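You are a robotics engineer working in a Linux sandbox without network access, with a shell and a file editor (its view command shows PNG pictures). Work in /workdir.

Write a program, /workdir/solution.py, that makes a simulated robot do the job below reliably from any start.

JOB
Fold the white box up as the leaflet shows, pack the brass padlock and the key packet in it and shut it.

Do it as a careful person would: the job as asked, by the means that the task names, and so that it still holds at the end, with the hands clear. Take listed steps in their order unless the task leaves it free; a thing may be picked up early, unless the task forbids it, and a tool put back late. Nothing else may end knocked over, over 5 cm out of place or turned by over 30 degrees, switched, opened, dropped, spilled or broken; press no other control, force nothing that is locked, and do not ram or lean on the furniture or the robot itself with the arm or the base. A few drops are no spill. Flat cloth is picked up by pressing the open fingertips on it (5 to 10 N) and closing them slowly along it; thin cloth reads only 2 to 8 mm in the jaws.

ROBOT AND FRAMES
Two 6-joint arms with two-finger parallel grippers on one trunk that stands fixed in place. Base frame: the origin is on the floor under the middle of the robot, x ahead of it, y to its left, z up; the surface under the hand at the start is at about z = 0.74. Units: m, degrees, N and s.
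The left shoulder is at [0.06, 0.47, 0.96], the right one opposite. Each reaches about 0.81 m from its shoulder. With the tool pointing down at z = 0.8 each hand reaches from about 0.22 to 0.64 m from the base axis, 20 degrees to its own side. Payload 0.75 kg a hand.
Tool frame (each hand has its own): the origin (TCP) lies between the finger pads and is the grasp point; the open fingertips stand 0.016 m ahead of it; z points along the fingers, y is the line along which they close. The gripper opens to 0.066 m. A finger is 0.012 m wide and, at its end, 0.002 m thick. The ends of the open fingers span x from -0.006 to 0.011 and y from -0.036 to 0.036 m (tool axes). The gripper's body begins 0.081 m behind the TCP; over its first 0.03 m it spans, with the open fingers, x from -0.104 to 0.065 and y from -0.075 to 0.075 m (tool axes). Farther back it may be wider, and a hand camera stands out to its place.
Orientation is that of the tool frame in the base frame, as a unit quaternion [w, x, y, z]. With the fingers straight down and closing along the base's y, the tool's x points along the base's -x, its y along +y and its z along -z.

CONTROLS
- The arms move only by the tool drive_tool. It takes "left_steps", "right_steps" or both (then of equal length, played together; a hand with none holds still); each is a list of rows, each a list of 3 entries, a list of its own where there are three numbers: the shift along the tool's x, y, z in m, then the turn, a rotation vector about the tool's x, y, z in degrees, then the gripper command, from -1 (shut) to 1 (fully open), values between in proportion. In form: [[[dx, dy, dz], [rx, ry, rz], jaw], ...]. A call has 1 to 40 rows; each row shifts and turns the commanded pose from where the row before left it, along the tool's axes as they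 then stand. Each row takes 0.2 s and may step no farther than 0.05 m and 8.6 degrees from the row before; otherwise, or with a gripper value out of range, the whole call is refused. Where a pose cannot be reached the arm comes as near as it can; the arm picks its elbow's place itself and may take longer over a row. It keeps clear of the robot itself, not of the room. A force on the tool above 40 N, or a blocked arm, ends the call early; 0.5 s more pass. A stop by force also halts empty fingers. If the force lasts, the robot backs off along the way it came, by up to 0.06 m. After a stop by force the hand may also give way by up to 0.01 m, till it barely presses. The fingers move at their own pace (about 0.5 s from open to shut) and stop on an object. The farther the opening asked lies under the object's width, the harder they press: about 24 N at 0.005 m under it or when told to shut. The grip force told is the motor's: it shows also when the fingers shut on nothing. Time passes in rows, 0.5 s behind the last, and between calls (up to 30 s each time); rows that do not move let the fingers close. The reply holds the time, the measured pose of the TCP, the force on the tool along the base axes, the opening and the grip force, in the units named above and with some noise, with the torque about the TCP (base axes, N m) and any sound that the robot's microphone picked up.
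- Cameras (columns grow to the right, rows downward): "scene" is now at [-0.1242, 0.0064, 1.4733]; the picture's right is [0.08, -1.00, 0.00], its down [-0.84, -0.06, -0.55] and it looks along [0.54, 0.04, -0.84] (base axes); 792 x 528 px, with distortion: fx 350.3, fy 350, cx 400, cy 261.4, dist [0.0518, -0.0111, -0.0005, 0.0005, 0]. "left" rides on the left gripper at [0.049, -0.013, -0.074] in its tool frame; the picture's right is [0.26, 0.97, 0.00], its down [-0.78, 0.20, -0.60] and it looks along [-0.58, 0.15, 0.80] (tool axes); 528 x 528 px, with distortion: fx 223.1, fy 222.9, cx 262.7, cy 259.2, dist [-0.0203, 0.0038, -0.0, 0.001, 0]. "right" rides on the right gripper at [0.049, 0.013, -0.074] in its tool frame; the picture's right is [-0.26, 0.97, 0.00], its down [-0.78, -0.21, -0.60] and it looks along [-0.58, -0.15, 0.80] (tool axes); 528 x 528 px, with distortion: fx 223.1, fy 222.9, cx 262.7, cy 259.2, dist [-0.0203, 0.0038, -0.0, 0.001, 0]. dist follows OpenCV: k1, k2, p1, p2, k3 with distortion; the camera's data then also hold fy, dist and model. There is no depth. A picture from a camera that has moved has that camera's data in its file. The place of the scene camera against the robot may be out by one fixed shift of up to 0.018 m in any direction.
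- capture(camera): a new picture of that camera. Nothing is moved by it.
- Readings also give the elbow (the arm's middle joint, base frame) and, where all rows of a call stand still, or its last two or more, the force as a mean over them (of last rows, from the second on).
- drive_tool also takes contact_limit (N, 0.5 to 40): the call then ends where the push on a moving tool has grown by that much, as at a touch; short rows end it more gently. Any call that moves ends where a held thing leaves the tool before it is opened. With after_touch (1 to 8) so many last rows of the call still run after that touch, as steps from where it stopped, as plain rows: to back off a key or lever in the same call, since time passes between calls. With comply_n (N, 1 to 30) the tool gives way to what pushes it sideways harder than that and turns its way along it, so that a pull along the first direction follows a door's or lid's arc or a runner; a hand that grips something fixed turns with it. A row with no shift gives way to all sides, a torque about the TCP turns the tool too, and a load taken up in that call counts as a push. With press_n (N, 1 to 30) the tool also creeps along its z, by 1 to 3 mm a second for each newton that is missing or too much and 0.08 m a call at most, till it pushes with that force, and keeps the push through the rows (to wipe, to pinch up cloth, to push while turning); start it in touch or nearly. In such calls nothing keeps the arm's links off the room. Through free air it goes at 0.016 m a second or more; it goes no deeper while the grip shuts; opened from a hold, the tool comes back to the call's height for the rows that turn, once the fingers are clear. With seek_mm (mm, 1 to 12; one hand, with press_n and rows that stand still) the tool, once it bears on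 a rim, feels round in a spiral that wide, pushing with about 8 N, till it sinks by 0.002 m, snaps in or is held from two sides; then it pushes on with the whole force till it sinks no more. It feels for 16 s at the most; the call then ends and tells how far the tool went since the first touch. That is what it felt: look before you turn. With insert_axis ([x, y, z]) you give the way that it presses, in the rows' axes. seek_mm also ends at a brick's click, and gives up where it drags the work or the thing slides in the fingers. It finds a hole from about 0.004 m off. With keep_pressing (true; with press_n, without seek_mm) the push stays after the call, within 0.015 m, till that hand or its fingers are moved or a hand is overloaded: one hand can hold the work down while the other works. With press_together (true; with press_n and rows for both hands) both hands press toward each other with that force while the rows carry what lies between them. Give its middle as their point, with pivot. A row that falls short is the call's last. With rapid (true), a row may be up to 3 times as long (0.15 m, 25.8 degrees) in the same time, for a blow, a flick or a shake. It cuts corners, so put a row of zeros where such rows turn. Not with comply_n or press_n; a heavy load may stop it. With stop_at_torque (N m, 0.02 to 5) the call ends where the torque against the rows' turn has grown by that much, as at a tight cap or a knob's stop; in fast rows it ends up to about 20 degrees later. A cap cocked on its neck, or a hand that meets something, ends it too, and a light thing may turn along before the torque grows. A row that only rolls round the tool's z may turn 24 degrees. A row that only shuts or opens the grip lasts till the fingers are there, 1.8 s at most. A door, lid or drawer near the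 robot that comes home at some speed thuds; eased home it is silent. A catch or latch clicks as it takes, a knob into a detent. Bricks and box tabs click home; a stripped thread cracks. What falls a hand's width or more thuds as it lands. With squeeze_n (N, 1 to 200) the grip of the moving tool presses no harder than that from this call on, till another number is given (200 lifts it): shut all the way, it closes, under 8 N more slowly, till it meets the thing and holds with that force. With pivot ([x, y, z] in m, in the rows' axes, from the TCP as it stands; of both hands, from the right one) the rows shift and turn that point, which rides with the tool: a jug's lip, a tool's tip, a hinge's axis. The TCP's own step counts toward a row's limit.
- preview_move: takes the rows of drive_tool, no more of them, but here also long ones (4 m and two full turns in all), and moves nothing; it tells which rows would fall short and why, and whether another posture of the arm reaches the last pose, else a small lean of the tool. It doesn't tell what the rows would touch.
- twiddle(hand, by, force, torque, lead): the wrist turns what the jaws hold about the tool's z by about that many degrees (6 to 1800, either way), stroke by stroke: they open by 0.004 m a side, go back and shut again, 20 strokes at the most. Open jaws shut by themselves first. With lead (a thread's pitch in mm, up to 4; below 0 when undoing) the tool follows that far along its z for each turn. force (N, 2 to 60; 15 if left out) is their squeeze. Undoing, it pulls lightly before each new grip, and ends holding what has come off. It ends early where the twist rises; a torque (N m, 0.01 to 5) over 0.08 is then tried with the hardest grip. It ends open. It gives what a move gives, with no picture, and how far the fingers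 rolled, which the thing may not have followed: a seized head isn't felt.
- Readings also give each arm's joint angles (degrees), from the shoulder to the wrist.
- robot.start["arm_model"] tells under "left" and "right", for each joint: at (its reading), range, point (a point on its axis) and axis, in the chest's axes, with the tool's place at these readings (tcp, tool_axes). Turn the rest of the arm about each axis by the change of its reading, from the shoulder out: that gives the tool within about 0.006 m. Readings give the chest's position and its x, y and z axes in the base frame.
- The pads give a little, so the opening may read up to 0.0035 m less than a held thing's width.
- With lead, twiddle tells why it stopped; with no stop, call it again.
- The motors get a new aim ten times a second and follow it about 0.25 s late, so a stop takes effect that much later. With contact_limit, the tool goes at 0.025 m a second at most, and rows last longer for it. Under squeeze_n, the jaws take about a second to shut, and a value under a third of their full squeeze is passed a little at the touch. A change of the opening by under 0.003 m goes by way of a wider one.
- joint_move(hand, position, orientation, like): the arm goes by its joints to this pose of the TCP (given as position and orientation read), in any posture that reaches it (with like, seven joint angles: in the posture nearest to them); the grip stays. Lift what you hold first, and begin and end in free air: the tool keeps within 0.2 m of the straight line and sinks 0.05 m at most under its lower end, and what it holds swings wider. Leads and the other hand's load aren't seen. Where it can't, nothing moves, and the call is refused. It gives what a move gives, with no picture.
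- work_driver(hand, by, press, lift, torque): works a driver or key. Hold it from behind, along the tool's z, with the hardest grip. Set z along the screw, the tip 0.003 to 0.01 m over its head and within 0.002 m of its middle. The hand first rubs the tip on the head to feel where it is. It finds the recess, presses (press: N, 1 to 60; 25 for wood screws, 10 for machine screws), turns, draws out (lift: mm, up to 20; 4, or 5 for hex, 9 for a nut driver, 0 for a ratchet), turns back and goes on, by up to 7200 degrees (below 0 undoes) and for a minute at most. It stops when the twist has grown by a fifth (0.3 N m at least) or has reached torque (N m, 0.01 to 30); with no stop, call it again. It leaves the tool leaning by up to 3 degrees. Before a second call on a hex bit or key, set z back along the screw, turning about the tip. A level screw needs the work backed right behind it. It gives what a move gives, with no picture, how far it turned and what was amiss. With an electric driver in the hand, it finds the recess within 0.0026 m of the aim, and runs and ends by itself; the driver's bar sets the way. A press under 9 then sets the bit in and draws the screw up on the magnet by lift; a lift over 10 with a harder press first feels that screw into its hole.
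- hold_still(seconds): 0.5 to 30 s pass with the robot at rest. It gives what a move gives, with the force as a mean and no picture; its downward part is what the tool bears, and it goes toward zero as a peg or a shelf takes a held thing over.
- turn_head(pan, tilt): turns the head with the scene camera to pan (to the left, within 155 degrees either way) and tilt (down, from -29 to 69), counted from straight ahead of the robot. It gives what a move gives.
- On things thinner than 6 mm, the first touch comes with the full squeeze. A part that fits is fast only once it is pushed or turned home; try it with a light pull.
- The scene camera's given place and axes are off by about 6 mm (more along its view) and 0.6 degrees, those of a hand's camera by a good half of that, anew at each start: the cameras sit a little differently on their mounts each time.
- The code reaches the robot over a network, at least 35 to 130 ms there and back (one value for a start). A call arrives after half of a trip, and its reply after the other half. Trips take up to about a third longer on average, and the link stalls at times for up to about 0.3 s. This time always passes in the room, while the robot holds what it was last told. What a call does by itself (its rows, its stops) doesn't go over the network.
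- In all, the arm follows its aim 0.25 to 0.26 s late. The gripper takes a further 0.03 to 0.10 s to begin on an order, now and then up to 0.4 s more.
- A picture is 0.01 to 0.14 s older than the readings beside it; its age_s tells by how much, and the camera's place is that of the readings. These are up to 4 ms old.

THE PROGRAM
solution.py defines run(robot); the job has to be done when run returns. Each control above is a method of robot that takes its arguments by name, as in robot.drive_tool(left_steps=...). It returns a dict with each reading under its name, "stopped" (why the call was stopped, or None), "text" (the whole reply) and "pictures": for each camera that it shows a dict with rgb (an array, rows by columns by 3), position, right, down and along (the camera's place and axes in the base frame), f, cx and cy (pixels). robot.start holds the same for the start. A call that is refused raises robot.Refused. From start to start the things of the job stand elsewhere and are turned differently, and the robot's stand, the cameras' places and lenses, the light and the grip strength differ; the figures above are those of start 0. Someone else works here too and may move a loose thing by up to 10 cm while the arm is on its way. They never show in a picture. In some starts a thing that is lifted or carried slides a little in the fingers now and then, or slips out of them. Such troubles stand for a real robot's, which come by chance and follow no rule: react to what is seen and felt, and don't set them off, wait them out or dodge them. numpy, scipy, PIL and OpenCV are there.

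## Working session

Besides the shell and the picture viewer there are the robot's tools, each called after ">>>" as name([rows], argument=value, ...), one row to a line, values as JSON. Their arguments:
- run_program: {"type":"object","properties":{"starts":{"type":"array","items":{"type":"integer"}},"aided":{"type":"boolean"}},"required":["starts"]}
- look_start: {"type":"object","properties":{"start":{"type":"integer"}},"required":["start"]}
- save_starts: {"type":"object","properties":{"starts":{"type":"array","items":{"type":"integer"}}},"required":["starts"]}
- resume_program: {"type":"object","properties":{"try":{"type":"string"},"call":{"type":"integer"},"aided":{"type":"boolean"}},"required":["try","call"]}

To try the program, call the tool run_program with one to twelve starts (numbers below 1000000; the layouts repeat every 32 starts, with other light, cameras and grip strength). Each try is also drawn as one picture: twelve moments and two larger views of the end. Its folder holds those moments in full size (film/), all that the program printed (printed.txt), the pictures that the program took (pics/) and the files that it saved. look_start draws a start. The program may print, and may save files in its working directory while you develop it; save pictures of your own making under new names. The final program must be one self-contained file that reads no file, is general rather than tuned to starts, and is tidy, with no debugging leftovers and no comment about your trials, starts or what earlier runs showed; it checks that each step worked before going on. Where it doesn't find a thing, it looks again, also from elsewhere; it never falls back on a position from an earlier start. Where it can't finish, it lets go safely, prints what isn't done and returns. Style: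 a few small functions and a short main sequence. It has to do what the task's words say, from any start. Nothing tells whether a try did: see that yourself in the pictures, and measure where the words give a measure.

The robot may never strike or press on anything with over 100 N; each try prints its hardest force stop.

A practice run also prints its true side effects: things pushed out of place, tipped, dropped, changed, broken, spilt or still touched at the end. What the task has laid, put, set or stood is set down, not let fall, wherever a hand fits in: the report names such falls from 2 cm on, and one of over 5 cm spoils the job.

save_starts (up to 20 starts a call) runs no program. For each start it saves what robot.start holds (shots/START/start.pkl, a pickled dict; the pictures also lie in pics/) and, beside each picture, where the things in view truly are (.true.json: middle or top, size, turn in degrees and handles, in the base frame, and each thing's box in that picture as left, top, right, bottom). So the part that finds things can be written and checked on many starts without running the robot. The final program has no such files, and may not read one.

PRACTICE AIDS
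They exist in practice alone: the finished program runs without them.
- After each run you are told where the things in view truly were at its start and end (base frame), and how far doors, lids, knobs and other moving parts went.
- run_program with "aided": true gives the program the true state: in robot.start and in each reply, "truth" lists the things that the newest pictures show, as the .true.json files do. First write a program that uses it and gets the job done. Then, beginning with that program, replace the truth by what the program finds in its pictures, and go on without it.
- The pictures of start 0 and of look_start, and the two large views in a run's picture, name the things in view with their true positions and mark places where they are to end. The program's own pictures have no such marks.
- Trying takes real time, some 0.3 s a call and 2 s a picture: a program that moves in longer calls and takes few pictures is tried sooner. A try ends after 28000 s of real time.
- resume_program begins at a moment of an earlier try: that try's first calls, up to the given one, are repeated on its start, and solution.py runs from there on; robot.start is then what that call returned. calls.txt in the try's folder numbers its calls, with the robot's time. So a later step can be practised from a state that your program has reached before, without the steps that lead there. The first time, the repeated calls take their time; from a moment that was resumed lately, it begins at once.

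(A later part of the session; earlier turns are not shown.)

```bash
cd /workdir && cat dev/core.py
```

```text
import copy
import itertools

import cv2
import numpy as np
from scipy.ndimage import gaussian_filter, map_coordinates
from scipy.optimize import least_squares
from scipy.spatial.distance import cdist
from scipy.spatial.transform import Rotation

X, Y, Z = np.eye(3)
MM = 0.001
TABLE = 0.74
OPEN = 0.066


class Trouble(Exception):
    pass


class Slipped(Trouble):
    """A move ended because the jaws lost what they had between them."""


# ---------------------------------------------------------------- geometry

def unit(v):
    return np.asarray(v, float) / np.linalg.norm(v)


def spin(vector):
    """Rotation matrix of a rotation vector in degrees."""
    return cv2.Rodrigues(np.radians(np.asarray(vector, float)))[0]


def rot(axis, degrees):
    return spin(np.asarray(axis, float) * degrees)


def turn_between(A, B):
    return Rotation.from_matrix(A.T @ B).as_rotvec(degrees=True)


def frame(z, y):
    """Tool axes with the fingers along z, closing along y."""
    z = unit(z)
    y = unit(y - z * np.dot(y, z))
    return np.column_stack([np.cross(y, z), y, z])


def sind(a):
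    return np.sin(np.radians(a))


def cosd(a):
    return np.cos(np.radians(a))


def heading(a):
    return np.array([cosd(a), sind(a)])


def atand(y, x):
    return np.degrees(np.arctan2(y, x))


# ---------------------------------------------------------------- the arms

SHOULDER = {'left': np.array([0.06, 0.47, 0.96]), 'right': np.array([0.06, -0.47, 0.96])}
JOINT_SIGN = {'left': np.array([-1, 1, 1, -1, 1, -1]), 'right': np.ones(6)}
UPPER, BEND, FORE, HAND = 0.3059, 11.15, 0.3, 0.2
LOWEST, HIGHEST = np.array([-170, -100, 5, -140, 12, -170]), np.array([170, 70, 170, 140, 124, 170])
GAIN = np.array([1.3, 5.2, 4.2, 1.0, 1.4, 0.6])     # N m per degree of lag
FLIP = np.array([[0., 0, 1], [0, 1, 0], [-1, 0, 0]])


def links(name, q):
    """Joint axes, a point on each, and the tool's pose."""
    A = rot(Z, q[0])
    elbow = SHOULDER[name] + A @ rot(Y, q[1] + BEND) @ Z * UPPER
    F = A @ rot(Y, q[1] + q[2] - 90)
    G = F @ rot(X, q[3])
    R = G @ rot(Y, q[4]) @ rot(X, q[5]) @ FLIP
    wrist = elbow + F[:, 0] * FORE
    axes = np.array([Z, A[:, 1], A[:, 1], F[:, 0], G[:, 1], R[:, 2]])
    return axes, np.array([SHOULDER[name], SHOULDER[name], elbow, wrist, wrist, wrist]), wrist + R[:, 2] * HAND, R


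def fk(name, q):
    return links(name, q)[2:]


def ik(name, p, R):
    w = p - R[:, 2] * HAND - SHOULDER[name]
    d = np.linalg.norm(w)
    if not 0.1 < d < UPPER + FORE - 0.001:
        return None
    azimuth, rise = atand(w[1], w[0]), atand(w[2], np.hypot(w[0], w[1]))
    a = np.degrees(np.arccos((UPPER ** 2 + d * d - FORE ** 2) / (2 * UPPER * d)))
    b = np.degrees(np.arccos((FORE ** 2 + d * d - UPPER ** 2) / (2 * FORE * d)))
    M = (rot(Z, azimuth) @ rot(Y, b - rise)).T @ R @ FLIP.T
    return np.array([azimuth, 90 - rise - a - BEND, a + b + BEND, atand(M[1, 0], -M[2, 0]),
                     np.degrees(np.arccos(np.clip(M[0, 0], -1, 1))), atand(M[0, 1], M[0, 2])])


def fingertip(R, gap, finger):
    """The lowest corner of a fingertip (finger -1 or 1; 0 is midway), in tool axes."""
    return np.array([3.85 * MM - 5 * MM * np.clip(R[2, 0] / 0.08, -1, 1), finger * gap / 2, 16.3 * MM])


class Pose:
    """Where a fingertip is, how the tool stands, the jaw's gap, how much farther it is told to shut, and the push."""

    def __init__(self, tip, R, gap=0.0, finger=0, bite=0.0, push=(0, 0, 0)):
        self.tip, self.R, self.gap, self.finger = np.array(tip, float), R, gap, finger
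        self.bite, self.push = bite, np.array(push, float)

    def but(self, **changes):
        return Pose(**{**vars(self), **changes})

    def shifted(self, by, **changes):
        return self.but(tip=self.tip + by, **changes)

    def tcp(self):
        return self.tip - self.R @ fingertip(self.R, self.gap, self.finger)

    def about(self, finger):
        """The same pose, told by another finger."""
        return self.but(tip=self.tcp() + self.R @ fingertip(self.R, self.gap, finger), finger=finger)

    def toward(self, other, t):
        mix = {k: getattr(self, k) * (1 - t) + getattr(other, k) * t for k in ('tip', 'gap', 'bite', 'push')}
        return self.but(R=self.R @ spin(turn_between(self.R, other.R) * t), **mix)


# Balls (x, y, z, radius in tool axes) that cover the hand behind its fingers.
BALLS = np.array([[0, 55, -98, 22], [0, -55, -98, 22], [0, 0, -105, 36], [-78, 0, -98, 28], [44, 0, -88, 25],
                  [0, 0, -150, 40], [0, 0, -200, 40], [0, 0, -45, 26]]) * MM


def balls(*poses):
    return np.vstack([np.c_[pose.tcp() + BALLS[:, :3] @ pose.R.T, BALLS[:, 3]] for pose in poses])


def strain(arm, poses, rims=None, others=None):
    """How near these poses come to the arm's limits, the table, the robot's plate, given points and the other hand's poses.

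    Under 1 is within bounds."""
    joints = [ik(arm.name, pose.tcp(), pose.R) for pose in poses]
    if any(q is None for q in joints):
        return 9
    q, hand = np.array(joints), balls(*poses)
    centres, radii = hand[:, :3], hand[:, 3]
    reach = max(np.linalg.norm(pose.tcp() - pose.R[:, 2] * HAND - SHOULDER[arm.name]) for pose in poses)
    parts = [(reach - 0.47) / 0.11, 1 - np.minimum(q - LOWEST, HIGHEST - q).min() / 25, np.ptp(q, axis=0).max() / 200,
             1 - ((centres[:, 2] - radii).min() - TABLE - 0.005) / 0.03,
             1 - (np.maximum(centres[:, 0] - 0.175, centres[:, 2] - 0.845) - radii).min() / 0.04]
    if rims is not None:
        body = hand[np.arange(len(hand)) % len(BALLS) < len(BALLS) - 1]
        parts.append(1 - (cdist(body[:, :3], rims) - body[:, 3:]).min() / 0.04)
    if others:
        other = balls(*others)
        parts.append(1 - ((cdist(centres, other[:, :3]) - radii[:, None] - other[:, 3]).min() - 0.01) / 0.05)
    strain.parts = np.round(parts, 2)
    return max(parts)


class Arm:
    def __init__(self, robot, name):
        self.robot, self.name, self.outward = robot, name, Y * np.sign(SHOULDER[name][1])
        self.errors = np.zeros(15)      # joint offsets, tool turn, tool shift and base shift that the readings lack
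        self.read(robot.start)
        self.pose = Pose(Z, np.eye(3), min(self.opening, OPEN))
        self.take_measured()

    def true(self, q, errors=None):
        e = self.errors if errors is None else errors
        p, R = fk(self.name, q + e[:6])
        R = R @ spin(e[6:9])
        return p + (R @ e[9:12] + e[12:]) * MM, R

    def joints(self, pose):
        e = self.errors
        q = ik(self.name, pose.tcp() - (pose.R @ e[9:12] + e[12:]) * MM, pose.R @ spin(e[6:9]).T)
        if q is None:
            raise Trouble(f'a pose is out of the {self.name} arm\'s reach')
        return q - e[:6]

    def read(self, reply):
        name = self.name
        self.read_pose = np.array(reply[name + '_position']), Rotation.from_quat(np.roll(reply[name + '_orientation'], -1)).as_matrix()
        q = np.delete(reply[name + '_joint angles'], 2) * JOINT_SIGN[name]
        finer = ik(name, *self.read_pose)
        self.read_q = finer if finer is not None and np.abs(finer - q).max() < 1 else q
        self.opening, self.grip = reply[name + '_opening'], reply[name + '_finger_force']
        self.force = np.array(reply[name + '_contact_force'])

    def measured(self):
        p, R = self.true(self.read_q)
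        return self.pose.but(tip=p + R @ fingertip(R, self.opening, self.pose.finger), R=R, gap=self.opening)

    def take_measured(self):
        """Go on from where the arm has stopped."""
        self.aim, self.q, self.sense, self.load, self.adrift = self.read_pose, self.read_q, np.zeros(6), np.zeros(3), True
        self.pose = self.measured().but(push=(0, 0, 0), gap=self.pose.gap)

    def row(self, q, pose):
        """A row that brings the joints to q, allowing for their sag, their friction and the push."""
        self.sense = np.clip(self.sense + 8 * (q - self.q), -1, 1)
        axes, points, p, R = links(self.name, q)
        tip = p + R @ fingertip(R, pose.gap, pose.finger)
        lever = np.linalg.norm(((points[3] + tip) / 2 - points[0])[:2]) - 0.345
        sag = np.array([0, -0.87 - 2.9 * lever, -0.3, 0, 0, 0])
        play = np.array([0.1, 0.67 + lever, 0.35, 0.2, 0.35, 0.3])
        aim = fk(self.name, q + sag + play * self.sense + np.cross(axes, tip - points) @ (pose.push + self.load) / GAIN)
        row = [(self.aim[1].T @ (aim[0] - self.aim[0])).tolist(), turn_between(self.aim[1], aim[1]).tolist(),
               float(np.clip((pose.gap - pose.bite) / (OPEN / 2) - 1, -1, 1))]
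        self.aim, self.q, self.pose = aim, q, pose
        return row

    def line(self, poses, step=0.02, turn=5):
        """Rows that take the fingertip straight from pose to pose."""
        rows = []
        for goal in poses:
            start = self.pose.about(goal.finger)
            n = max(np.linalg.norm(goal.tip - start.tip) / step, np.linalg.norm(turn_between(start.R, goal.R)) / turn,
                    np.linalg.norm(goal.push - start.push) / 6, abs(goal.gap - start.gap) * abs(goal.finger) / 0.012, 1)
            n = int(np.ceil(n - 0.01))
            for pose in (start.toward(goal, (i + 1) / n) for i in range(n)):
                rows.append(self.row(self.joints(pose), pose))
        return rows

    def swing(self, goal):
        """Rows that go by the joints, through free air."""
        q0, q1 = self.q, self.joints(goal)
        for n in itertools.count(1):
            way = [q0 + (q1 - q0) * i / n for i in range(n + 1)]
            tools = [fk(self.name, q) for q in way]
            if all(np.linalg.norm(a[0] - b[0]) < 0.09 and np.linalg.norm(turn_between(a[1], b[1])) < 16
                   for a, b in zip(tools, tools[1:])):
                return [self.row(q, goal) for q in way[1:]]

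    def home(self, goal):
        """A joint move, which also fixes where the commanded pose is."""
        q = self.joints(goal)
        p, R = fk(self.name, q)
        reply = self.robot.joint_move(hand=self.name, position=p.tolist(), orientation=np.roll(Rotation.from_matrix(R).as_quat(), 1).tolist(),
                                      like=np.insert(q * JOINT_SIGN[self.name], 2, 0).tolist())
        self.read(reply)
        self.take_measured()
        self.aim, self.adrift = (p, R), False

    def stiffen(self, share=0.7, most=14):
        """Push harder by a share of the force that keeps the fingertip from its place."""
        axes, points, p, R = links(self.name, self.q)
        levers = np.cross(axes, self.pose.tip - points)
        self.load = self.load + share * np.linalg.solve(levers.T @ (levers / np.degrees(GAIN)[:, None]), self.pose.tip - self.measured().tip)
        self.load *= most / max(most, np.linalg.norm(self.load))

    def back_off(self):
        """Rows that take the hand up and away by eye, from wherever it has stopped."""
        p, R = self.aim
        steps = [Z * 0.02] * int(np.clip((TABLE + 0.17 - p[2]) / 0.02, 0, 8)) + [self.outward * 0.025] * (3 if p @ self.outward < 0.15 else 0)
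        return [[(R.T @ step).tolist(), [0, 0, 0], self.opening_command()] for step in [Z * 0, Z * 0] + steps]

    def opening_command(self):
        return float(np.clip(max(self.pose.gap, self.opening + 0.02 * (self.grip > 2)) / (OPEN / 2) - 1, -1, 1))

    def go(self, *poses, step=0.02, turn=5, **options):
        return drive({self: self.line(poses, step, turn)}, **options)


def drive(plans, **options):
    """Play the rows of one or both arms."""
    n = max(map(len, plans.values()))
    plans = {arm: rows + [[[0, 0, 0], [0, 0, 0], rows[-1][2]]] * (n - len(rows)) for arm, rows in plans.items()}
    robot = next(iter(plans)).robot
    for i in range(0, n, 40):
        steps = {arm.name + '_steps': rows[i:i + 40] for arm, rows in plans.items()}
        rapid = any(np.linalg.norm(r[0]) > 0.049 or np.linalg.norm(r[1]) > 8.5 for rows in steps.values() for r in rows)
        reply = robot.drive_tool(**steps, **options, **({'rapid': True} if rapid else {}))
        for arm in plans:
            arm.read(reply)
        if reply['stopped'] or 'out of reach' in reply['text']:
            first = next(iter(plans))
            for arm in (first, first.other):
                arm.read(reply)
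                arm.take_measured()
            why = str(reply['stopped'] or 'out of reach')
            raise (Slipped if 'left the tool' in why else Trouble)('the arms were stopped: ' + why)
```

```bash
cd /workdir && cat dev/box.py dev/eyes.py
```

```text
# ---------------------------------------------------------------- the box

CARD = 3 * MM


def mirrored(half):
    return half + [(-x, y) for x, y in reversed(half)]


# Each panel of the flat blank, in mm: the panel it hangs on, the way out across its crease, how far out that is, and its outline.
PANELS = {
    'floor': (None, (0, 0), 0, mirrored([(86.5, -71.6), (86.5, 71.6)])),
    'front': ('floor', (0, -1), 71.6, mirrored([(87, -124.7), (87, -71.6)])),
    'top': ('front', (0, -1), 124.7, mirrored([(85, -131.5), (85, -124.7)])),
    'inner': ('top', (0, -1), 131.5, mirrored([(30, -182.6), (31, -185.7), (64, -185.7), (65, -182.6), (82.5, -182.6), (84.6, -131.5)])),
    'back': ('floor', (0, 1), 71.6, mirrored([(86.5, 71.6), (86.5, 124.4)])),
    'lid': ('back', (0, 1), 124.4, mirrored([(82, 124.4), (82, 257.5)])),
    'flap': ('lid', (0, 1), 257.5, mirrored([(77.5, 257.5), (65.5, 301.6)])),
}
for s in (1, -1):
    PANELS['side', s] = 'floor', (s, 0), 86.5, [(86.5 * s, -68.3), (139.5 * s, -68.3), (139.5 * s, 68.3), (86.5 * s, 68.3)]
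    PANELS['wing', s] = 'lid', (s, 0), 82, [(x * s, y) for x, y in (
        (82, 131), (90, 132.5), (99, 138), (108, 148), (117, 161.5), (126.6, 180), (126.6, 232.7), (82, 250.4))]
    for e in (1, -1):
        PANELS['ear', s, e] = ('side', s), (0, e), 68.3, [(x * s, y * e) for x, y in (
            (89.5, 68.3), (137.6, 68.3), (137.6, 107.5), (128, 127.8), (89.5, 127.8))]


def draw_blank():
    """A map of the flat blank that tells the panel at each mm, and points along the panels' edges."""
    flat, rows = np.full((640, 640), 255, np.uint8), []
    for i, (*_, outline) in enumerate(PANELS.values()):
        corners = np.array(outline)
        cv2.fillPoly(flat, [np.int32((corners + 320) * 16)], i, shift=4)
        for a, b in zip(corners, np.roll(corners, -1, 0)):
            length = np.linalg.norm(b - a)
            out = (b - a)[::-1] * (1, -1) / length * np.sign(cv2.contourArea(np.float32(corners), True))
            rows += [(i, *(a + (b - a) * (k + 0.5) / (length // 5)), 0, *out, 0) for k in range(int(length // 5))]
    rows = np.array(rows)
    beside = np.int32(rows[:, 1:3] + 1.6 * rows[:, 4:6] + 320.5)
    return flat, np.int32(rows[:, 0]), rows[:, 1:4] * MM, rows[:, 4:], flat[beside[:, 1], beside[:, 0]] < 255


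FLAT, EDGE_PANEL, EDGE_POINT, EDGE_OUT, EDGE_CREASE = draw_blank()


class Box:
    """Where the blank lies and how far each crease is bent. Its x runs across it and its y toward the lid."""

    def __init__(self, centre, yaw, bends=None):
        self.centre, self.yaw, self.bends = np.array([centre[0], centre[1], TABLE]), yaw, dict(bends or {})
        self.R = rot(Z, yaw)
        self.x, self.y = self.R[:, 0], self.R[:, 1]

    def __call__(self, x, y, z=0):
        """The place so many mm from the middle of the floor's underside."""
        return self.centre + self.R @ [x, y, z] * MM

    def moved(self, by, **bends):
        """The box shifted by mm along the base's x and y, and turned by degrees."""
        return Box(self.centre[:2] + np.array(by[:2]) * MM, self.yaw + by[2], {**self.bends, **bends})

    def placed(self):
        """For each panel, the turn and shift that take the middle of its card from the flat blank to the base frame."""
        frames = {None: (self.R, self(0, 0, 1.5))}
        for name, (parent, out, far, _) in PANELS.items():
            R, t = frames[parent]
            bend, crease = rot((out[1], -out[0], 0), self.bends.get(name, 0)), np.array([*out, 0]) * far * MM
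            frames[name] = R @ bend, t + R @ (crease - bend @ crease)
        return [frames[name] for name in PANELS]

    def panels(self):
        return [np.c_[outline, np.zeros(len(outline))] * MM @ R.T + t for (R, t), (*_, outline) in zip(self.placed(), PANELS.values())]

    def outlines(self, faces=0):
        """Points along the panels' edges, on their inner (1) or outer (-1) faces, and the ways out of and along the edges."""
        R, t = (np.array(part)[EDGE_PANEL] for part in zip(*self.placed()))
        points, outs, alongs = (np.einsum('nij,nj->ni', R, flat) for flat in (EDGE_POINT + np.outer(faces, Z) * CARD / 2, EDGE_OUT, np.cross(Z, EDGE_OUT)))
        return points + t, outs, alongs

    def rims(self):
        return self.outlines()[0][::3]

    def edges(self, eye):
        """Which face of each edge point an eye sees, and whether the point shows there against the table or as a cut edge."""
        R, t = (np.array(part) for part in zip(*self.placed()))
        eyes = np.einsum('pi,pij->pj', eye - t, R)
        faces = np.sign(eyes[EDGE_PANEL, 2])
        points, outs, _ = self.outlines(faces)

        def met(points):
            """For each panel and point, how far along the line of sight the panel lies, as a share of the way to the point."""
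            rays = (points - eye) @ R
            share = -eyes[:, 2:] / (rays[..., 2] + 1e-12)
            cells = np.clip(np.int32((eyes[:, None, :2] + share[..., None] * rays[..., :2]) / MM + 320.5), 0, 639)
            return np.where((FLAT[cells[..., 1], cells[..., 0]] == np.arange(len(R))[:, None]) & (share > 0), share, np.inf).min(0)
        sight = (eye - points) / np.linalg.norm(eye - points, axis=1)[:, None]
        facing, broad = (outs * sight).sum(1), np.abs((R[EDGE_PANEL, :, 2] * sight).sum(1))
        beyond = met(points + outs * 3 * MM / np.maximum(broad, 0.3)[:, None])
        fluted = (np.abs(EDGE_OUT[:, 0]) > 0.6) & ~EDGE_CREASE & (facing > 0.3) & (beyond > 1.01)
        return faces, (met(points) > 0.995) & (broad > 0.08) & (np.isinf(beyond) | fluted)


# ---------------------------------------------------------------- seeing

WOOD = np.array([0.72, 0.563, 0.4])     # the table's colour, as a share of the card's white
CELL = 2 * MM


def grid(low, high, z=TABLE + CARD, cell=CELL):
    x, y = np.meshgrid(np.arange(low[0], high[0], cell), np.arange(low[1], high[1], cell), indexing='ij')
    return np.stack([x, y, np.full_like(x, z)], -1)


def sample(image, pixels, outside=0.0):
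    return map_coordinates(image, [pixels[..., 1], pixels[..., 0]], order=1, cval=outside)


class View:
    """A picture, sorted into colours, and the place of its camera."""

    def __init__(self, picture):
        self.lens, self.place = picture, np.array(picture['position'])
        self.axes = np.column_stack([picture[k] for k in ('right', 'down', 'along')])
        rgb = gaussian_filter(picture['rgb'] + 3.0, (0.7, 0.7, 0))
        pixels = self.project(grid((0.25, -0.45), (0.65, 0.3), cell=0.005)).reshape(-1, 2)
        seen = np.stack([sample(rgb[..., i], pixels, 1) for i in range(3)], -1)
        wood = (np.abs(np.diff(np.log(seen / WOOD))) < 0.17).all(1) & (seen[:, 0] > 60)
        rgb *= WOOD / np.median(seen[wood], 0) if wood.sum() > 40 else 1 / 200
        red, yellow = np.moveaxis(-np.diff(np.log(rgb)), 2, 0)
        light = rgb.max(2)
        blue = (red + yellow < -0.3) & (rgb[..., 2] > 0.2)
        robot = cv2.morphologyEx(np.uint8((light < 0.36) & ~blue & (red + yellow < 0.4)), cv2.MORPH_OPEN, np.ones((4, 4)))
        self.shade, self.hidden = rgb[..., 2], np.float32(cv2.dilate(robot, np.ones((9, 9))))
        self.colours = {'white': (np.abs(red + yellow) < 0.28) & (light > 0.4), 'blue': blue, 'brass': (yellow > 0.5) & (light > 0.3),
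                        'wood': (np.abs(red - 0.245) < 0.08) & (np.abs(yellow - 0.34) < 0.12) & (light > 0.4)}

    def moved(self, place, axes):
        other = copy.copy(self)
        other.place, other.axes = place, axes
        return other

    def nudged(self, by):
        """The view from a camera that is shifted (mm) and turned (degrees)."""
        return self.moved(self.place + by[:3] * MM, spin(by[3:]) @ self.axes)

    def project(self, points):
        v, lens = (points - self.place) @ self.axes, self.lens
        x, y = (np.clip(v[..., i] / np.maximum(v[..., 2], 0.001), -1.8, 1.8) for i in (0, 1))
        k1, k2, p1, p2, k3 = lens['dist']
        r = x * x + y * y
        bulge = 1 + k1 * r + k2 * r ** 2 + k3 * r ** 3
        return np.stack([lens['f'] * (x * bulge + 2 * p1 * x * y + p2 * (r + 2 * x * x)) + lens['cx'],
                         lens['fy'] * (y * bulge + 2 * p2 * x * y + p1 * (r + 2 * y * y)) + lens['cy']], -1)

    def colour(self, name, points, unknown=0.0):
        pixels = self.project(points)
        return np.float32(np.where(sample(self.hidden, pixels, 1) > 0, unknown, sample(np.float32(self.colours[name]), pixels)))

    def search(self, shape, around, span, yaws):
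        """The best score (1 at most), place and yaw of a shape on the table. shape(place, yaw) gives convex solids by colour."""
        around = np.array([around[0], around[1], TABLE])
        half = max(np.linalg.norm(solid - around, axis=1).max() for solids in shape(around, 0).values() for solid in solids)
        cells = int((1.5 * half + 0.012) / CELL) if half < 0.1 else int((half + 0.06) / CELL)
        points = grid(around[:2] - span - cells * CELL, around[:2] + span + cells * CELL)
        maps = {name: self.colour(name, points, 0.5 * (half > 0.1)) for name in shape(around, 0)}
        best = -1, around, 0
        for yaw in yaws:
            score, covered = 0, 0
            for name, solids in shape(around, yaw).items():
                mask = np.zeros((2 * cells + 1,) * 2, np.uint8)
                for solid in solids:
                    feet = self.place + (solid - self.place) * (self.place[2] - TABLE - CARD) / np.maximum(self.place[2] - solid[:, 2:], 0.01)
                    cv2.fillConvexPoly(mask, cv2.convexHull(np.int32(((feet - around)[:, 1::-1] / CELL + cells) * 16)), 1, shift=4)
                mask, covered = mask & ~np.uint8(covered), mask | covered
                ring = cv2.dilate(mask, np.ones((21, 21) if half > 0.1 else (9, 9))) - mask
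                score += cv2.matchTemplate(maps[name], np.float32(mask / max(1, mask.sum()) - ring / max(1, ring.sum())), cv2.TM_CCORR) / len(maps)
            i, j = np.unravel_index(score.argmax(), score.shape)
            best = max(best, (score[i, j], points[i + cells, j + cells] - Z * CARD, yaw), key=lambda found: found[0])
        return best

    def steps(self, box, reach):
        """For the box's edges in view: which they are, their pixels, the way out across them, and how the light drops along it."""
        faces, chosen = box.edges(self.place)
        points, outs, alongs = (part[chosen] for part in box.outlines(faces))
        pixels = self.project(points)
        across = (self.project(points + alongs * 0.1 * MM) - pixels)[:, ::-1] * (1, -1)
        across *= np.sign(((self.project(points + outs * 0.1 * MM) - pixels) * across).sum(1))[:, None] / (np.linalg.norm(across, axis=1)[:, None] + 1e-9)
        clear = sample(self.hidden, pixels, 1) + sample(self.hidden, pixels + 4 * across, 1) + sample(self.hidden, pixels - 4 * across, 1) == 0
        pixels, across = pixels[clear], across[clear]
        line = pixels[:, None] + np.arange(-reach, reach + 0.1, 0.25)[:, None] * across[:, None]
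        drop = sample(self.shade, line - 0.7 * across[:, None]) - sample(self.shade, line + 0.7 * across[:, None])
        return faces, np.flatnonzero(chosen)[clear], line, across, drop * (sample(self.hidden, line, 1) == 0)

    def support(self, box):
        """For each of the box's edge points in view, how well the picture bears it out, from 0 to 1."""
        _, which, _, _, drop = self.steps(box, 1)
        return which, np.clip(drop.max(1, initial=0) / 0.14, 0, 1)


def fit(scene, spread, reaches):
    """scene(x) gives a box and views of it. Find the x, of about this spread, that lays its edges on those in the pictures."""
    x, spread = np.zeros(len(spread)), np.array(spread, float)
    for reach in reaches:
        box, views = scene(x)
        found = []
        for view in views:
            faces, which, line, across, drop = view.steps(box, reach)
            best = (drop * np.hanning(line.shape[1] * 2 + 1)[line.shape[1] // 2 + 1:][:line.shape[1]]).argmax(1)
            best = np.arange(len(best)), best
            good = drop[best] > 0.05
            found.append((faces, which[good], line[best][good], across[good]))

        def misses(x):
            box, views = scene(x)
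            return np.concatenate([((view.project(box.outlines(faces)[0][which]) - edge) * across).sum(1)
                                   for view, (faces, which, edge, across) in zip(views, found)])
        miss, step = misses(x), np.zeros(len(x))
        slopes = np.column_stack([(misses(x + change) - miss) * 100 for change in np.diag(spread) / 100])
        for _ in range(5):
            weighted = slopes.T / (1 + ((miss + slopes @ step) / max(0.6, reach / 4)) ** 2)
            step = -np.linalg.solve(weighted @ slopes + np.eye(len(x)), weighted @ miss + x / spread)
        x = x + step * spread
    return x


def block(place, yaw, xs, ys, zs):
    return place + np.array(list(itertools.product(xs, ys, zs))) @ rot(Z, yaw).T * MM


def padlock(place, yaw):
    return {'brass': [block(place, yaw, (-20, 20), (-16, 16), (0, 17))], 'white': [block(place, yaw, (-14, 14), (20, 46), (6, 11))]}


def packet(place, yaw):
    return {'white': [block(place, yaw, (-17, 17), (-29, 29), (17,))], 'blue': [block(place, yaw, (-22, 22), (-35, 35), (0, 17))]}


def card(bends):
    return lambda place, yaw: {'white': Box(place, yaw, bends).panels()}


def find_blank(view):
    """The flat blank anywhere on the table, and the share of its edges that the picture bears out."""
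    found = []
    for turn in (0, 180):
        _, place, yaw = view.search(card({}), (0.43, -0.08), np.array([0.2, 0.28]), range(turn - 90, turn + 90, 4))
        box = Box(place, yaw)
        x = fit(lambda x: (box.moved(x), [view.nudged(x[3:])]), (20, 20, 3, 1, 1, 15, 0.7, 0.7, 0.1), (8, 6, 4, 3, 2))
        found.append((view.nudged(x[3:]).support(box.moved(x))[1].mean(), box.moved(x)))
    return max(found, key=lambda pair: pair[0])


class Room:
    """The table's near and left edges, and points on the leaflet that leans behind the blank."""

    def __init__(self, view, box):
        points = grid((0.15, -0.6), (0.85, 0.6), TABLE, 0.005)
        wood, white = (view.colour(name, points) > 0.5 for name in ('wood', 'white'))
        xs, ys = points[:, 0, 0], points[0, :, 1]
        self.near = xs[np.argmax(wood.mean(1) > 0.2)] + 0.005
        self.left = ys[-1 - np.argmax(wood[(xs > self.near) & (xs < self.near + 0.3)].mean(0)[::-1] > 0.5)]
        flat = (points - box.centre) @ box.R / MM
        blank = (np.abs(flat[..., 0]) < 155) & (np.abs(flat[..., 1] - 58) < 260)
        leaflet = cv2.morphologyEx(np.uint8(white & ~blank & (xs > self.near + 0.2)[:, None] & (ys < self.left - 0.02)), cv2.MORPH_OPEN, np.ones((3, 3)))
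        feet = points[leaflet.argmax(0), np.arange(len(ys))][leaflet.any(0)]
        feet = feet[feet[:, 0] < np.percentile(feet[:, 0], 10) + 0.1] if len(feet) else np.array([[self.near + 0.35, 0, TABLE]])
        self.far = np.percentile(feet[:, 0], 10)
        self.leaflet = np.vstack([feet[::3] + (0.35 * high, 0, high) for high in np.arange(0, 0.27, 0.02)])
```

```bash
cd /workdir && cat dev/ops.py
```

```text
# ---------------------------------------------------------------- moves

def easiest(arm, options, way=lambda option: option, rims=None, others=None, upright=0.3):
    """The option whose way (a list of poses) strains the arm least and, where that is little, leans and turns least."""
    def cost(option):
        poses = way(option)
        return (max(strain(arm, poses[::max(1, len(poses) // 4)] + poses[-1:], rims, others), 0.5)
                + upright * np.arccos(min(1, -poses[0].R[2, 2])) + np.linalg.norm(turn_between(arm.pose.R, poses[0].R)) / 3000)
    best = min(options, key=cost)
    PLAN.append('%s%.2f' % (arm.name[0], strain(arm, way(best), rims, others)) + ('' if strain.parts.max() < 0.9 else str(strain.parts)))
    return best


def travel(*moves, clear=0.1):
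    """Take each (arm, pose) there through free air. A hand that has to turn does so on its own side."""
    plans = {}
    for arm, goal in moves:
        arm.load = np.zeros(3)
        here, there = (pose.shifted(Z * max(0, TABLE + clear - pose.tip[2]), push=(0, 0, 0)) for pose in (arm.pose, goal))
        turns = np.linalg.norm(turn_between(here.R, there.R)) > 30
        away, back = (pose.shifted(arm.outward * turns * np.clip(0.14 - pose.tip @ arm.outward, 0, 0.1)) for pose in (here, there))
        plans[arm] = arm.line([here, away], step=0.035) + arm.swing(back) + arm.line([there], step=0.035) + arm.line([goal], step=0.025)
    drive(plans)


def regain(arms):
    """After a stop: take both hands out of the work and fix where they are told to be."""
    for attempt in range(3):
        try:
            drive({arm: arm.back_off() for arm in arms}, squeeze_n=200)
            break
        except Trouble:
            pass
    for arm in arms:
        arm.home(arm.measured().but(push=(0, 0, 0)))


def leaning(lean, toward, jaws):
    """Tool axes with the fingers down, the hand leaning toward a bearing, and the jaws closing along another."""
    return rot(rot(Z, toward) @ Y, lean) @ frame(-Z, rot(Z, jaws) @ X)


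def hold_down(arm, places, rims, way):
    """Pin the card with the shut fingertips on one of these places, while the other hand comes to the start of its way."""
    to = SHOULDER[arm.name] - places[0]
    pose = easiest(arm, (Pose(place, leaning(lean, toward, toward + jaws)) for place in places for lean in (25, 35, 45)
                         for toward in atand(to[1], to[0]) + np.array([-40, -20, 0, 20, 40]) for jaws in (0, 90, 180, 270)),
                   lambda pose: [pose], rims, way[::3] + way[-1:], 0.1)
    travel((arm, pose.shifted(Z * 0.012)), (arm.other, way[0]))
    arm.go(pose, pose.but(push=-18 * Z), step=0.006)


def braced(arm, poses, step=0.01, most=22):
    """One hand goes through these poses while the other, which pins the card, leans against its push."""
    plans = {arm: [], arm.other: []}
    down = min(most, 28 - np.linalg.norm(arm.other.force) - arm.other.pose.push[2])
    for pose in poses:
        plans[arm] += arm.line([pose], step)
        pin = arm.other.pose.but(push=[*pose.push[:2] * -0.5, -down])
        plans[arm.other] += arm.other.line([pin] * (len(plans[arm]) - len(plans[arm.other])))
    drive(plans)


class Across:
    """Poses with the jaws across a crease. Places are in mm and pushes in N, as (outward, upward) from the crease."""

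    def __init__(self, place, out, flip, lean):
        self.place, self.out, self.flip, self.plane = place, out, flip, np.column_stack([out, Z])
        self.axis, self.R = np.cross(out, Z), rot(out, lean) @ frame(-Z, -out * flip)

    def __call__(self, tip, roll=-6, push=(0, 0), gap=66, bite=0):
        """The pose of the outer fingertip."""
        return Pose(self.place + self.plane @ tip * MM, rot(self.axis, roll) @ self.R, gap * MM, -self.flip, bite * MM, self.plane @ push)

    def inner(self, *place):
        """The pose of the inner fingertip."""
        return self(*place).but(finger=self.flip)

    def moved(self, by):
        other = copy.copy(self)
        other.place = self.place + by
        return other

    def tip(self, arm):
        return (arm.measured().tip - self.place) @ self.plane / MM

    def nudge(self, length, force):
        """Down on the table beside a flap, and against its edge."""
        return [self((length + 10, 14)), self((length + 10, -1.5)), self((length + 9, -1.5), push=(0, -4)),
                self((length, -1.5), push=(-4, -4)), self((length, -1.5), push=(-force, -4))]

    def sweep(self, lengths, width, angles, force=7):
        """The finger's pad lifts a flap by its edge, slips under it and takes it over with its tip.

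        Of a double crease the outer one gives way while the pad overhangs, and the inner one after that."""
        poses = []
        for a in angles:
            roll = np.interp(a, (32, 46, 76, 86), (-6, 12, 12, -10)) if len(lengths) > 1 else -6
            slipped, link = np.interp(a, (35, 80), (0, 11)), np.interp(a, (0, 32, 82, 180), (0, 16, 16, 114))
            edge = sum(lengths[:-1]) * heading(link) + lengths[-1] * heading(a) + 1.5 * heading(a - 90)
            bending = width * np.interp(a / len(lengths), (0, 13, 150), (0, 0.95, 1.2)) / (sum(lengths) - slipped)
            push = bending * heading(a + 90) - np.interp(a, (45, 80), (force, 1)) * heading(a)
            poses.append(self(edge - slipped * heading(max(a, 90 + roll)), roll, push))
        return poses


def acrosses(places, out, leans=range(-40, 41, 10)):
    return [Across(place, out, flip, lean) for place in places for flip in (1, -1) for lean in leans]


def crease(arm, box, places, out, lengths, width, top, pins, extra=0, seconds=4):
    """While the other hand pins the blank, fold a flap far over, so that it springs back to upright.

    A slow first stroke, aimed at the pin, leaves the flap's edge a little off the table, so that the next gets a sure hold."""
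    def way(at):
        return at.nudge(length, 0)[:2] + at.sweep(lengths, width, np.linspace(20, top, 5))

    def beside(at, pin):
        return at.moved(at.axis * 0.85 * ((pin - at.place) @ at.axis))
    length, first = sum(lengths), 12 + 13 * len(lengths)
    at = easiest(arm, acrosses(places, out), lambda at: way(beside(at, pins[0]))[:3] + way(at), box.rims(),
                 [Pose(pins[0], leaning(40, 90 * arm.other.outward[1], 0))])
    hold_down(arm.other, pins, box.rims(), way(beside(at, pins[0]))[:3] + way(at) + [way(at)[-1].shifted(-out * 0.03)])
    for force in (13, 15, 16):
        aimed = beside(at, arm.other.pose.tip)
        braced(arm, aimed.nudge(length, force))
        off = np.clip(aimed.tip(arm)[0] + 1 - length, -8, 5)
        at, aimed = at.moved(out * off * MM), aimed.moved(out * off * MM)
        for part in np.array_split(np.arange(2, first + 0.1, len(lengths)), 1):
            braced(arm, aimed.sweep(lengths, width, part, force))
            BRIEF.append('(%.0f %s)' % (np.linalg.norm(aimed.tip(arm)) - length, moved()))
        braced(arm, aimed.sweep(lengths, width, [first], 2) + aimed.nudge(length, 0)[:1] + at.nudge(length, width / 18) + at.sweep(lengths, width, np.linspace(6, first + 6, 6), width / 18))
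        BRIEF.append('off %.0f 2nd(%.0f %s) %s' % (off, np.linalg.norm(at.tip(arm)) - length, moved(), where()))
        if np.linalg.norm(at.tip(arm)) > length - 9:
            break
        braced(arm, at.sweep(lengths, width, [first], 0))
    else:
        print(' '.join(BRIEF)); BRIEF.clear()
        raise Trouble('a flap would not lift')
    poses = at.sweep(lengths, width, np.arange(top, first + 9, -8)[::-1])
    for part in np.array_split(poses, 2 if VERBOSE[0] and len(lengths) > 1 else 1):
        braced(arm, part)
        BRIEF.append('%s %s' % (moved(), at.tip(arm).round()))
    for push in np.arange(5, extra + 1, 3):
        if np.linalg.norm(arm.force) < 32 and atand(*at.tip(arm)[::-1]) < top + 2:
            arm.go(poses[-1].but(push=poses[-1].push - Z * push))
    for _ in range(2 * (top > 150)):
        arm.stiffen()
        arm.go(poses[-1])
        BRIEF.append('%s %s' % (moved(), at.tip(arm).round()))
    arm.robot.hold_still(seconds=seconds)
    arm.load = np.zeros(3)
    BRIEF.append('held %s tip %s F%s %s' % (moved(), at.tip(arm).round(), arm.force.round(), arm.pose.push.round()))
    back = [pose.but(push=(0, 0, 0)) for pose in at.sweep(lengths, width, top * np.array([0.92, 0.8, 0.7, 0.58]))]
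    braced(arm, back + [back[-1].shifted(out * 0.015 + Z * 0.02)], 0.02)
    print(' '.join(BRIEF)); BRIEF.clear()


def raise_side(arm, box, side):
    toward = np.sign(box.y @ arm.outward)
    crease(arm, box, [box(86.5 * side, y * toward, 1.5) for y in (35, 50)], box.x * side, [53], 137, 148,
           [box(-20 * side, -y * toward, 3) for y in (15, 25)], 23, 10)


def wall_grip(box, side, along, flip, lean):
    """A pose with the open jaws round a standing side."""
    out = box.x * side
    return Pose(box(87 * side, along, 28), rot(out, lean) @ frame(-Z, out * flip), 0.046)


def gripped(pose):
    return pose.but(gap=CARD, bite=0.01)


def slide(arm, box, side, goal):
    """Take a standing side and slide the blank to the goal."""
    here, there = easiest(arm, ([wall_grip(b, side, along, flip, lean) for b in (box, goal)]
                                for along in (-30, 0, 30) for flip in (1, -1) for lean in range(-40, 41, 10)))
    travel((arm, here))
    arm.go(*[gripped(here)] * 3, gripped(there), step=0.012, turn=3, squeeze_n=200)
    arm.go(there, there, there.shifted(Z * 0.06))


def fold_ear(arm, box, side, end, gap):
    """While the other hand holds the side, one finger takes its ear round, and the jaws pinch it to this gap."""
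    def way(flip, lean):
        R = rot(box.x, -lean * end) @ frame(-Z, -box.x * side * flip)
        return [Pose(box((86.5 - u) * side, (68.3 + v) * end, 36), R, g * MM, flip) for u, v, g in (
            (-36, 30, 0), (-8, 36, 0), (14, 36, 24), (32, 22, 52), (38, 0, 52), (36, -18, 52), (25 + gap / 2, -32, 52), (gap - 1.5, -32, gap))]
    grips = [wall_grip(box, side, -12 * end, flip, lean * end * side) for flip in (1, -1) for lean in (25, 30, 35, 40)]
    poses = easiest(arm, (way(flip, lean) for flip in (1, -1) for lean in (20, 25, 30, 35)), others=grips[2:3])
    grip = easiest(arm.other, grips, lambda grip: [grip], others=poses)
    travel((arm.other, grip), (arm, poses[0]))
    arm.other.go(*[gripped(grip)] * 3, squeeze_n=200)
    arm.go(*poses[1:-1], step=0.012)
    show('swept', arm)
    arm.go(poses[-1])
    arm.robot.hold_still(seconds=3)
    show('pinched', arm)
    arm.go(*poses[-2:-6:-1], step=0.015)
    arm.other.go(grip, grip)


def crease_inner(arm, box, top=64):
    crease(arm, box, [box(0, -124.7, 1.5)], -box.y, [6.8, 51.1], 170, top, [box(0, y, 3) for y in (35, 50)], 0, 0.5)


def sliding(arm, poses):
    """A braced move in which card slides between the jaws, so that it goes on where it is taken for a lost hold."""
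    for way in (poses, poses[-1:], poses[-1:]):
        try:
            return braced(arm, way, 0.01, 16)
        except Slipped:
            pass


def roll_in(arm, box):
    """One finger stands the front wall up and rolls the inner wall over the ears. The other backs it until the tabs click."""
    def way(at):
        poses = [at.inner((128, 14), -42, (0, 0), 0), at.inner((122, 3), -42, (0, 0), 0), at.inner((104, 3), -42, (-3, 0), 0)]
        poses += [at.inner(far * heading(a), -42, 1.8 * heading(a + 90) - pull * heading(a), gap) for a, far, pull, gap in (
            (15, 102, 3, 0), (30, 98, 2, 0), (50, 94, 1, 0), (70, 91, 0, 0), (88, 89, 0, 20), (106, 88, 0, 44))]
        poses += [at.inner((0, 53) + far * heading(a), roll, 4 * heading(a + 90), gap) for a, far, roll, gap in ((135, 40, -38, 56), (152, 43, -30, 52))]
        return poses + [at((1.5, z), roll, push, gap) for z, roll, push, gap in (
            (44, -22, (-5, -2), 47), (42, -11, (-4, -3), 43), (39, -3, (-3, -4), 43), (32, 0, (-3, -5), 43), (9, 1, (-3, -5), 43))]
    poses = easiest(arm, map(way, acrosses([box(0, -71.6, 1.5)], -box.y, (-10, 0, 10))), others=[arm.other.pose])
    travel((arm, poses[0]))
    braced(arm, poses[1:13], 0.01, 16)
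    sliding(arm, poses[13:])
    show('down', arm)
    last = poses[-1].about(0)
    tight = last.but(tip=box(0, -68.2, 11), gap=0.01, bite=0.01, push=2 * Z)
    sliding(arm, [last.but(push=Z * 0)] + [last.toward(tight, t).but(bite=0.008) for t in (0.25, 0.5, 0.75)] + [tight])
    show('tight', arm)
    for squeeze, way in ((200, [tight] * 6), (5, [tight.but(push=(0, 0, 0))] * 2), (5, [tight.shifted(-Z * 0.003, push=-3 * Z), tight.shifted(-Z * 0.006, push=-4 * Z)]), (3, [tight.shifted(-Z * 0.006, push=-4 * Z)] * 3)):
        arm.go(*way, step=0.001, squeeze_n=squeeze)
        print(squeeze, TR['T']['now'], TR['I']['now'], state(arm), where())
    free = tight.but(gap=0.024, bite=0, push=(0, 0, 0))
    arm.go(free, free, free.shifted(Z * 0.06), squeeze_n=200)
    show('free', arm)
    top = free.but(tip=box(0, -66.5, 58), gap=0)
    arm.go(top.shifted(Z * 0.012), top.shifted(Z * 0.012))
    for push in (0, 8, 16, 22):
        arm.go(top.but(push=-push * Z), top.but(push=-push * Z)); show('press', arm, ['F', 'T', 'I'])
    arm.go(top, top.shifted(Z * 0.02)); show('off', arm, ['F', 'T', 'I'])


def crease_wing(arm, box, side, top=160):
    crease(arm, box, [box(82 * side, 224, 1.5)], box.x * side, [44.6], 119, top, [box(-25 * side, y, 3) for y in (178, 184)])


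def crease_flap(arm, box, top=112):
    crease(arm, box, [box(0, 257.5, 1.5)], box.y, [44.1], 155, top, [box(0, y, 3) for y in (150, 160)], 0, 1)


def lifting(at, start):
    """The shut fingers come in under the lid's end, which stands at this angle, and take it up with the back wall."""
    poses = [at.inner(186 * heading(start) + (u, -14), -42, (0, 0), 0) for u in (50, 0)]
    poses += [at.inner(186 * heading(a) - (4, 14), -42, heading(a + 90), 0) for a in np.linspace(start + 3, 62, 6)]
    return poses + [at.inner(far * heading(a), -42, 1.4 * heading(a + 90), 0) for a, far in ((76, 158), (92, 148))]


def raise_lid(arm, box):
    """A first stroke on the flap leaves the lid's end off the table, and a second stands the back wall up."""
    def first(at):
        return [at.inner((232, 14), -42, (0, 0), 0), at.inner((222, 4), -42, (0, 0), 0)] + [
            at.inner(190.5 * heading(a), -42, heading(a + 90) - pull * heading(a), 0) for a, pull in ((1.2, 4), (6, 4), (15, 3), (24, 2), (33, 2), (42, 2))]
    at = easiest(arm, acrosses([box(0, 71.6, 1.5)], box.y, (-20, -10, 0, 10, 20)), lambda at: first(at) + lifting(at, 5.5))
    raised = Box(box.centre, box.yaw, {**box.bends, 'back': 85, 'lid': 15})
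    poses = first(at)
    hold_down(arm.other, [box(0, y, 3) for y in (0, 10)], np.vstack([box.rims(), raised.rims()]), poses + lifting(at, 5.5))
    for i, j in ((1, 3), (3, 5), (5, 6), (6, 8)):
        braced(arm, poses[i:j], 0.015, 16)
        show('a%d' % j, arm)
    braced(arm, [at.inner(far * heading(a), -42, (0, 0), 0) for a, far in ((30, 193), (18, 200), (8, 225))], 0.025, 16); show('back', arm)
    poses = lifting(at, 5.5)
    for i, j in ((0, 3), (3, 5), (5, 8), (8, 9), (9, 10)):
        braced(arm, poses[i:j], 0.02, 16)
        show('b%d' % j, arm)
    arm.robot.hold_still(seconds=2)
    braced(arm, [pose.but(push=(0, 0, 0)) for pose in lifting(at, 30)[-2::-1]], 0.025, 16); show('back', arm)


def shut_lid(arm, box):
    """One hand brings the lid over and backs the box, while the other pushes the flap in behind the front wall."""
    def way(at):
        poses = lifting(at, box.bends['back'] + 0.7 * box.bends['lid'] - 8)
        poses += [at.inner((0, 53) + far * heading(a), -42, 2.5 * heading(a + 90), gap) for a, far, gap in ((110, 75, 20), (127, 60, 50), (140, 54, 62))]
        return poses + [at((1.5, 42), roll, push, gap) for roll, push, gap in (
            (-42, (-3, -2), 58), (-35, (-2, -3), 60), (-28, (-4, -5), 60), (-21, (-4, -7), 60), (-13, (-2, -8), 60))]

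    def pusher(at):
        return [at.inner((-5, 66), -52, (0, 0), 0), at.inner((-5, 54), -52, (0, -16), 0)] + [
            at.inner((u, 57.5), -22, (-push, 0), 0) for u, push in ((45, 0), (12, 3), (2, 4), (-9, 4))]
    poses = easiest(arm, map(way, acrosses([box(0, 71.6, 1.5)], box.y, (-20, -10, 0, 10))))
    at = easiest(arm.other, acrosses([box(0, -71.6, 1.5)], -box.y, (-20, -10, 0, 10, 20)), pusher, others=poses[-4:])
    stop, push = pusher(at)[:2], pusher(at)[2:]
    travel((arm, poses[0]), (arm.other, stop[0]))
    arm.other.go(stop[1].but(push=(0, 0, 0)), stop[1], step=0.006); show('pin', arm.other)
    for i, j in ((1, 8), (8, 10), (10, 11), (11, 12), (12, 13), (13, 14)):
        arm.go(*poses[i:j], step=0.02 if i == 1 else 0.012, turn=3)
        show('s%d' % j, arm)
    poses = poses[6:]
    arm.other.go(stop[1].but(push=(0, 0, 0)), stop[0].shifted(-box.y * 0.05), push[0]); show('p0', arm.other)
    arm.go(poses[8], turn=3); show('s9', arm)
    arm.other.go(push[1], step=0.008); show('p1', arm.other)
    drive({arm: arm.line([poses[8].but(push=poses[9].push)] * 2), arm.other: arm.other.line(push[2:3], 0.006)}); show('p2', arm.other)
    arm.other.go(push[3], step=0.006); show('p3', arm.other)
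    arm.robot.capture(camera='left')
    arm.go(poses[9], turn=2); show('d1', arm)
    arm.go(poses[10], turn=2); show('d2', arm)
    arm.other.go(push[1].shifted(Z * 0.005, push=(0, 0, 0)), push[0].shifted(Z * 0.02)); show('away', arm.other)
    arm.robot.capture(camera='left')
    arm.go(poses[11], turn=2); show('d3', arm)
    top = at.inner((-22, 56), -22, (0, -10), 0)
    arm.other.go(top.shifted(Z * 0.03, push=(0, 0, 0)), top, top); show('press', arm.other)
    arm.robot.hold_still(seconds=5)
    arm.load = np.zeros(3)
    arm.go(arm.pose.shifted(Z * 0.01 + box.y * 0.008, push=(0, 0, 0)), arm.pose.shifted(Z * 0.07 + box.y * 0.02, push=(0, 0, 0))); show('off', arm)
    arm.other.go(top.shifted(Z * 0.005, push=(0, 0, 0)), top.shifted(Z * 0.06, push=(0, 0, 0)), step=0.008); show('off', arm.other)


def grasps(place, yaw):
    """Poses with the open jaws round a thing, closing along a bearing."""
    for flip, lean in itertools.product((0, 180), range(-40, 41, 10)):
        jaw = rot(Z, yaw + flip) @ X
        yield Pose([place[0], place[1], TABLE + 0.004], rot(jaw, lean) @ frame(-Z, jaw), OPEN), flip, lean
```

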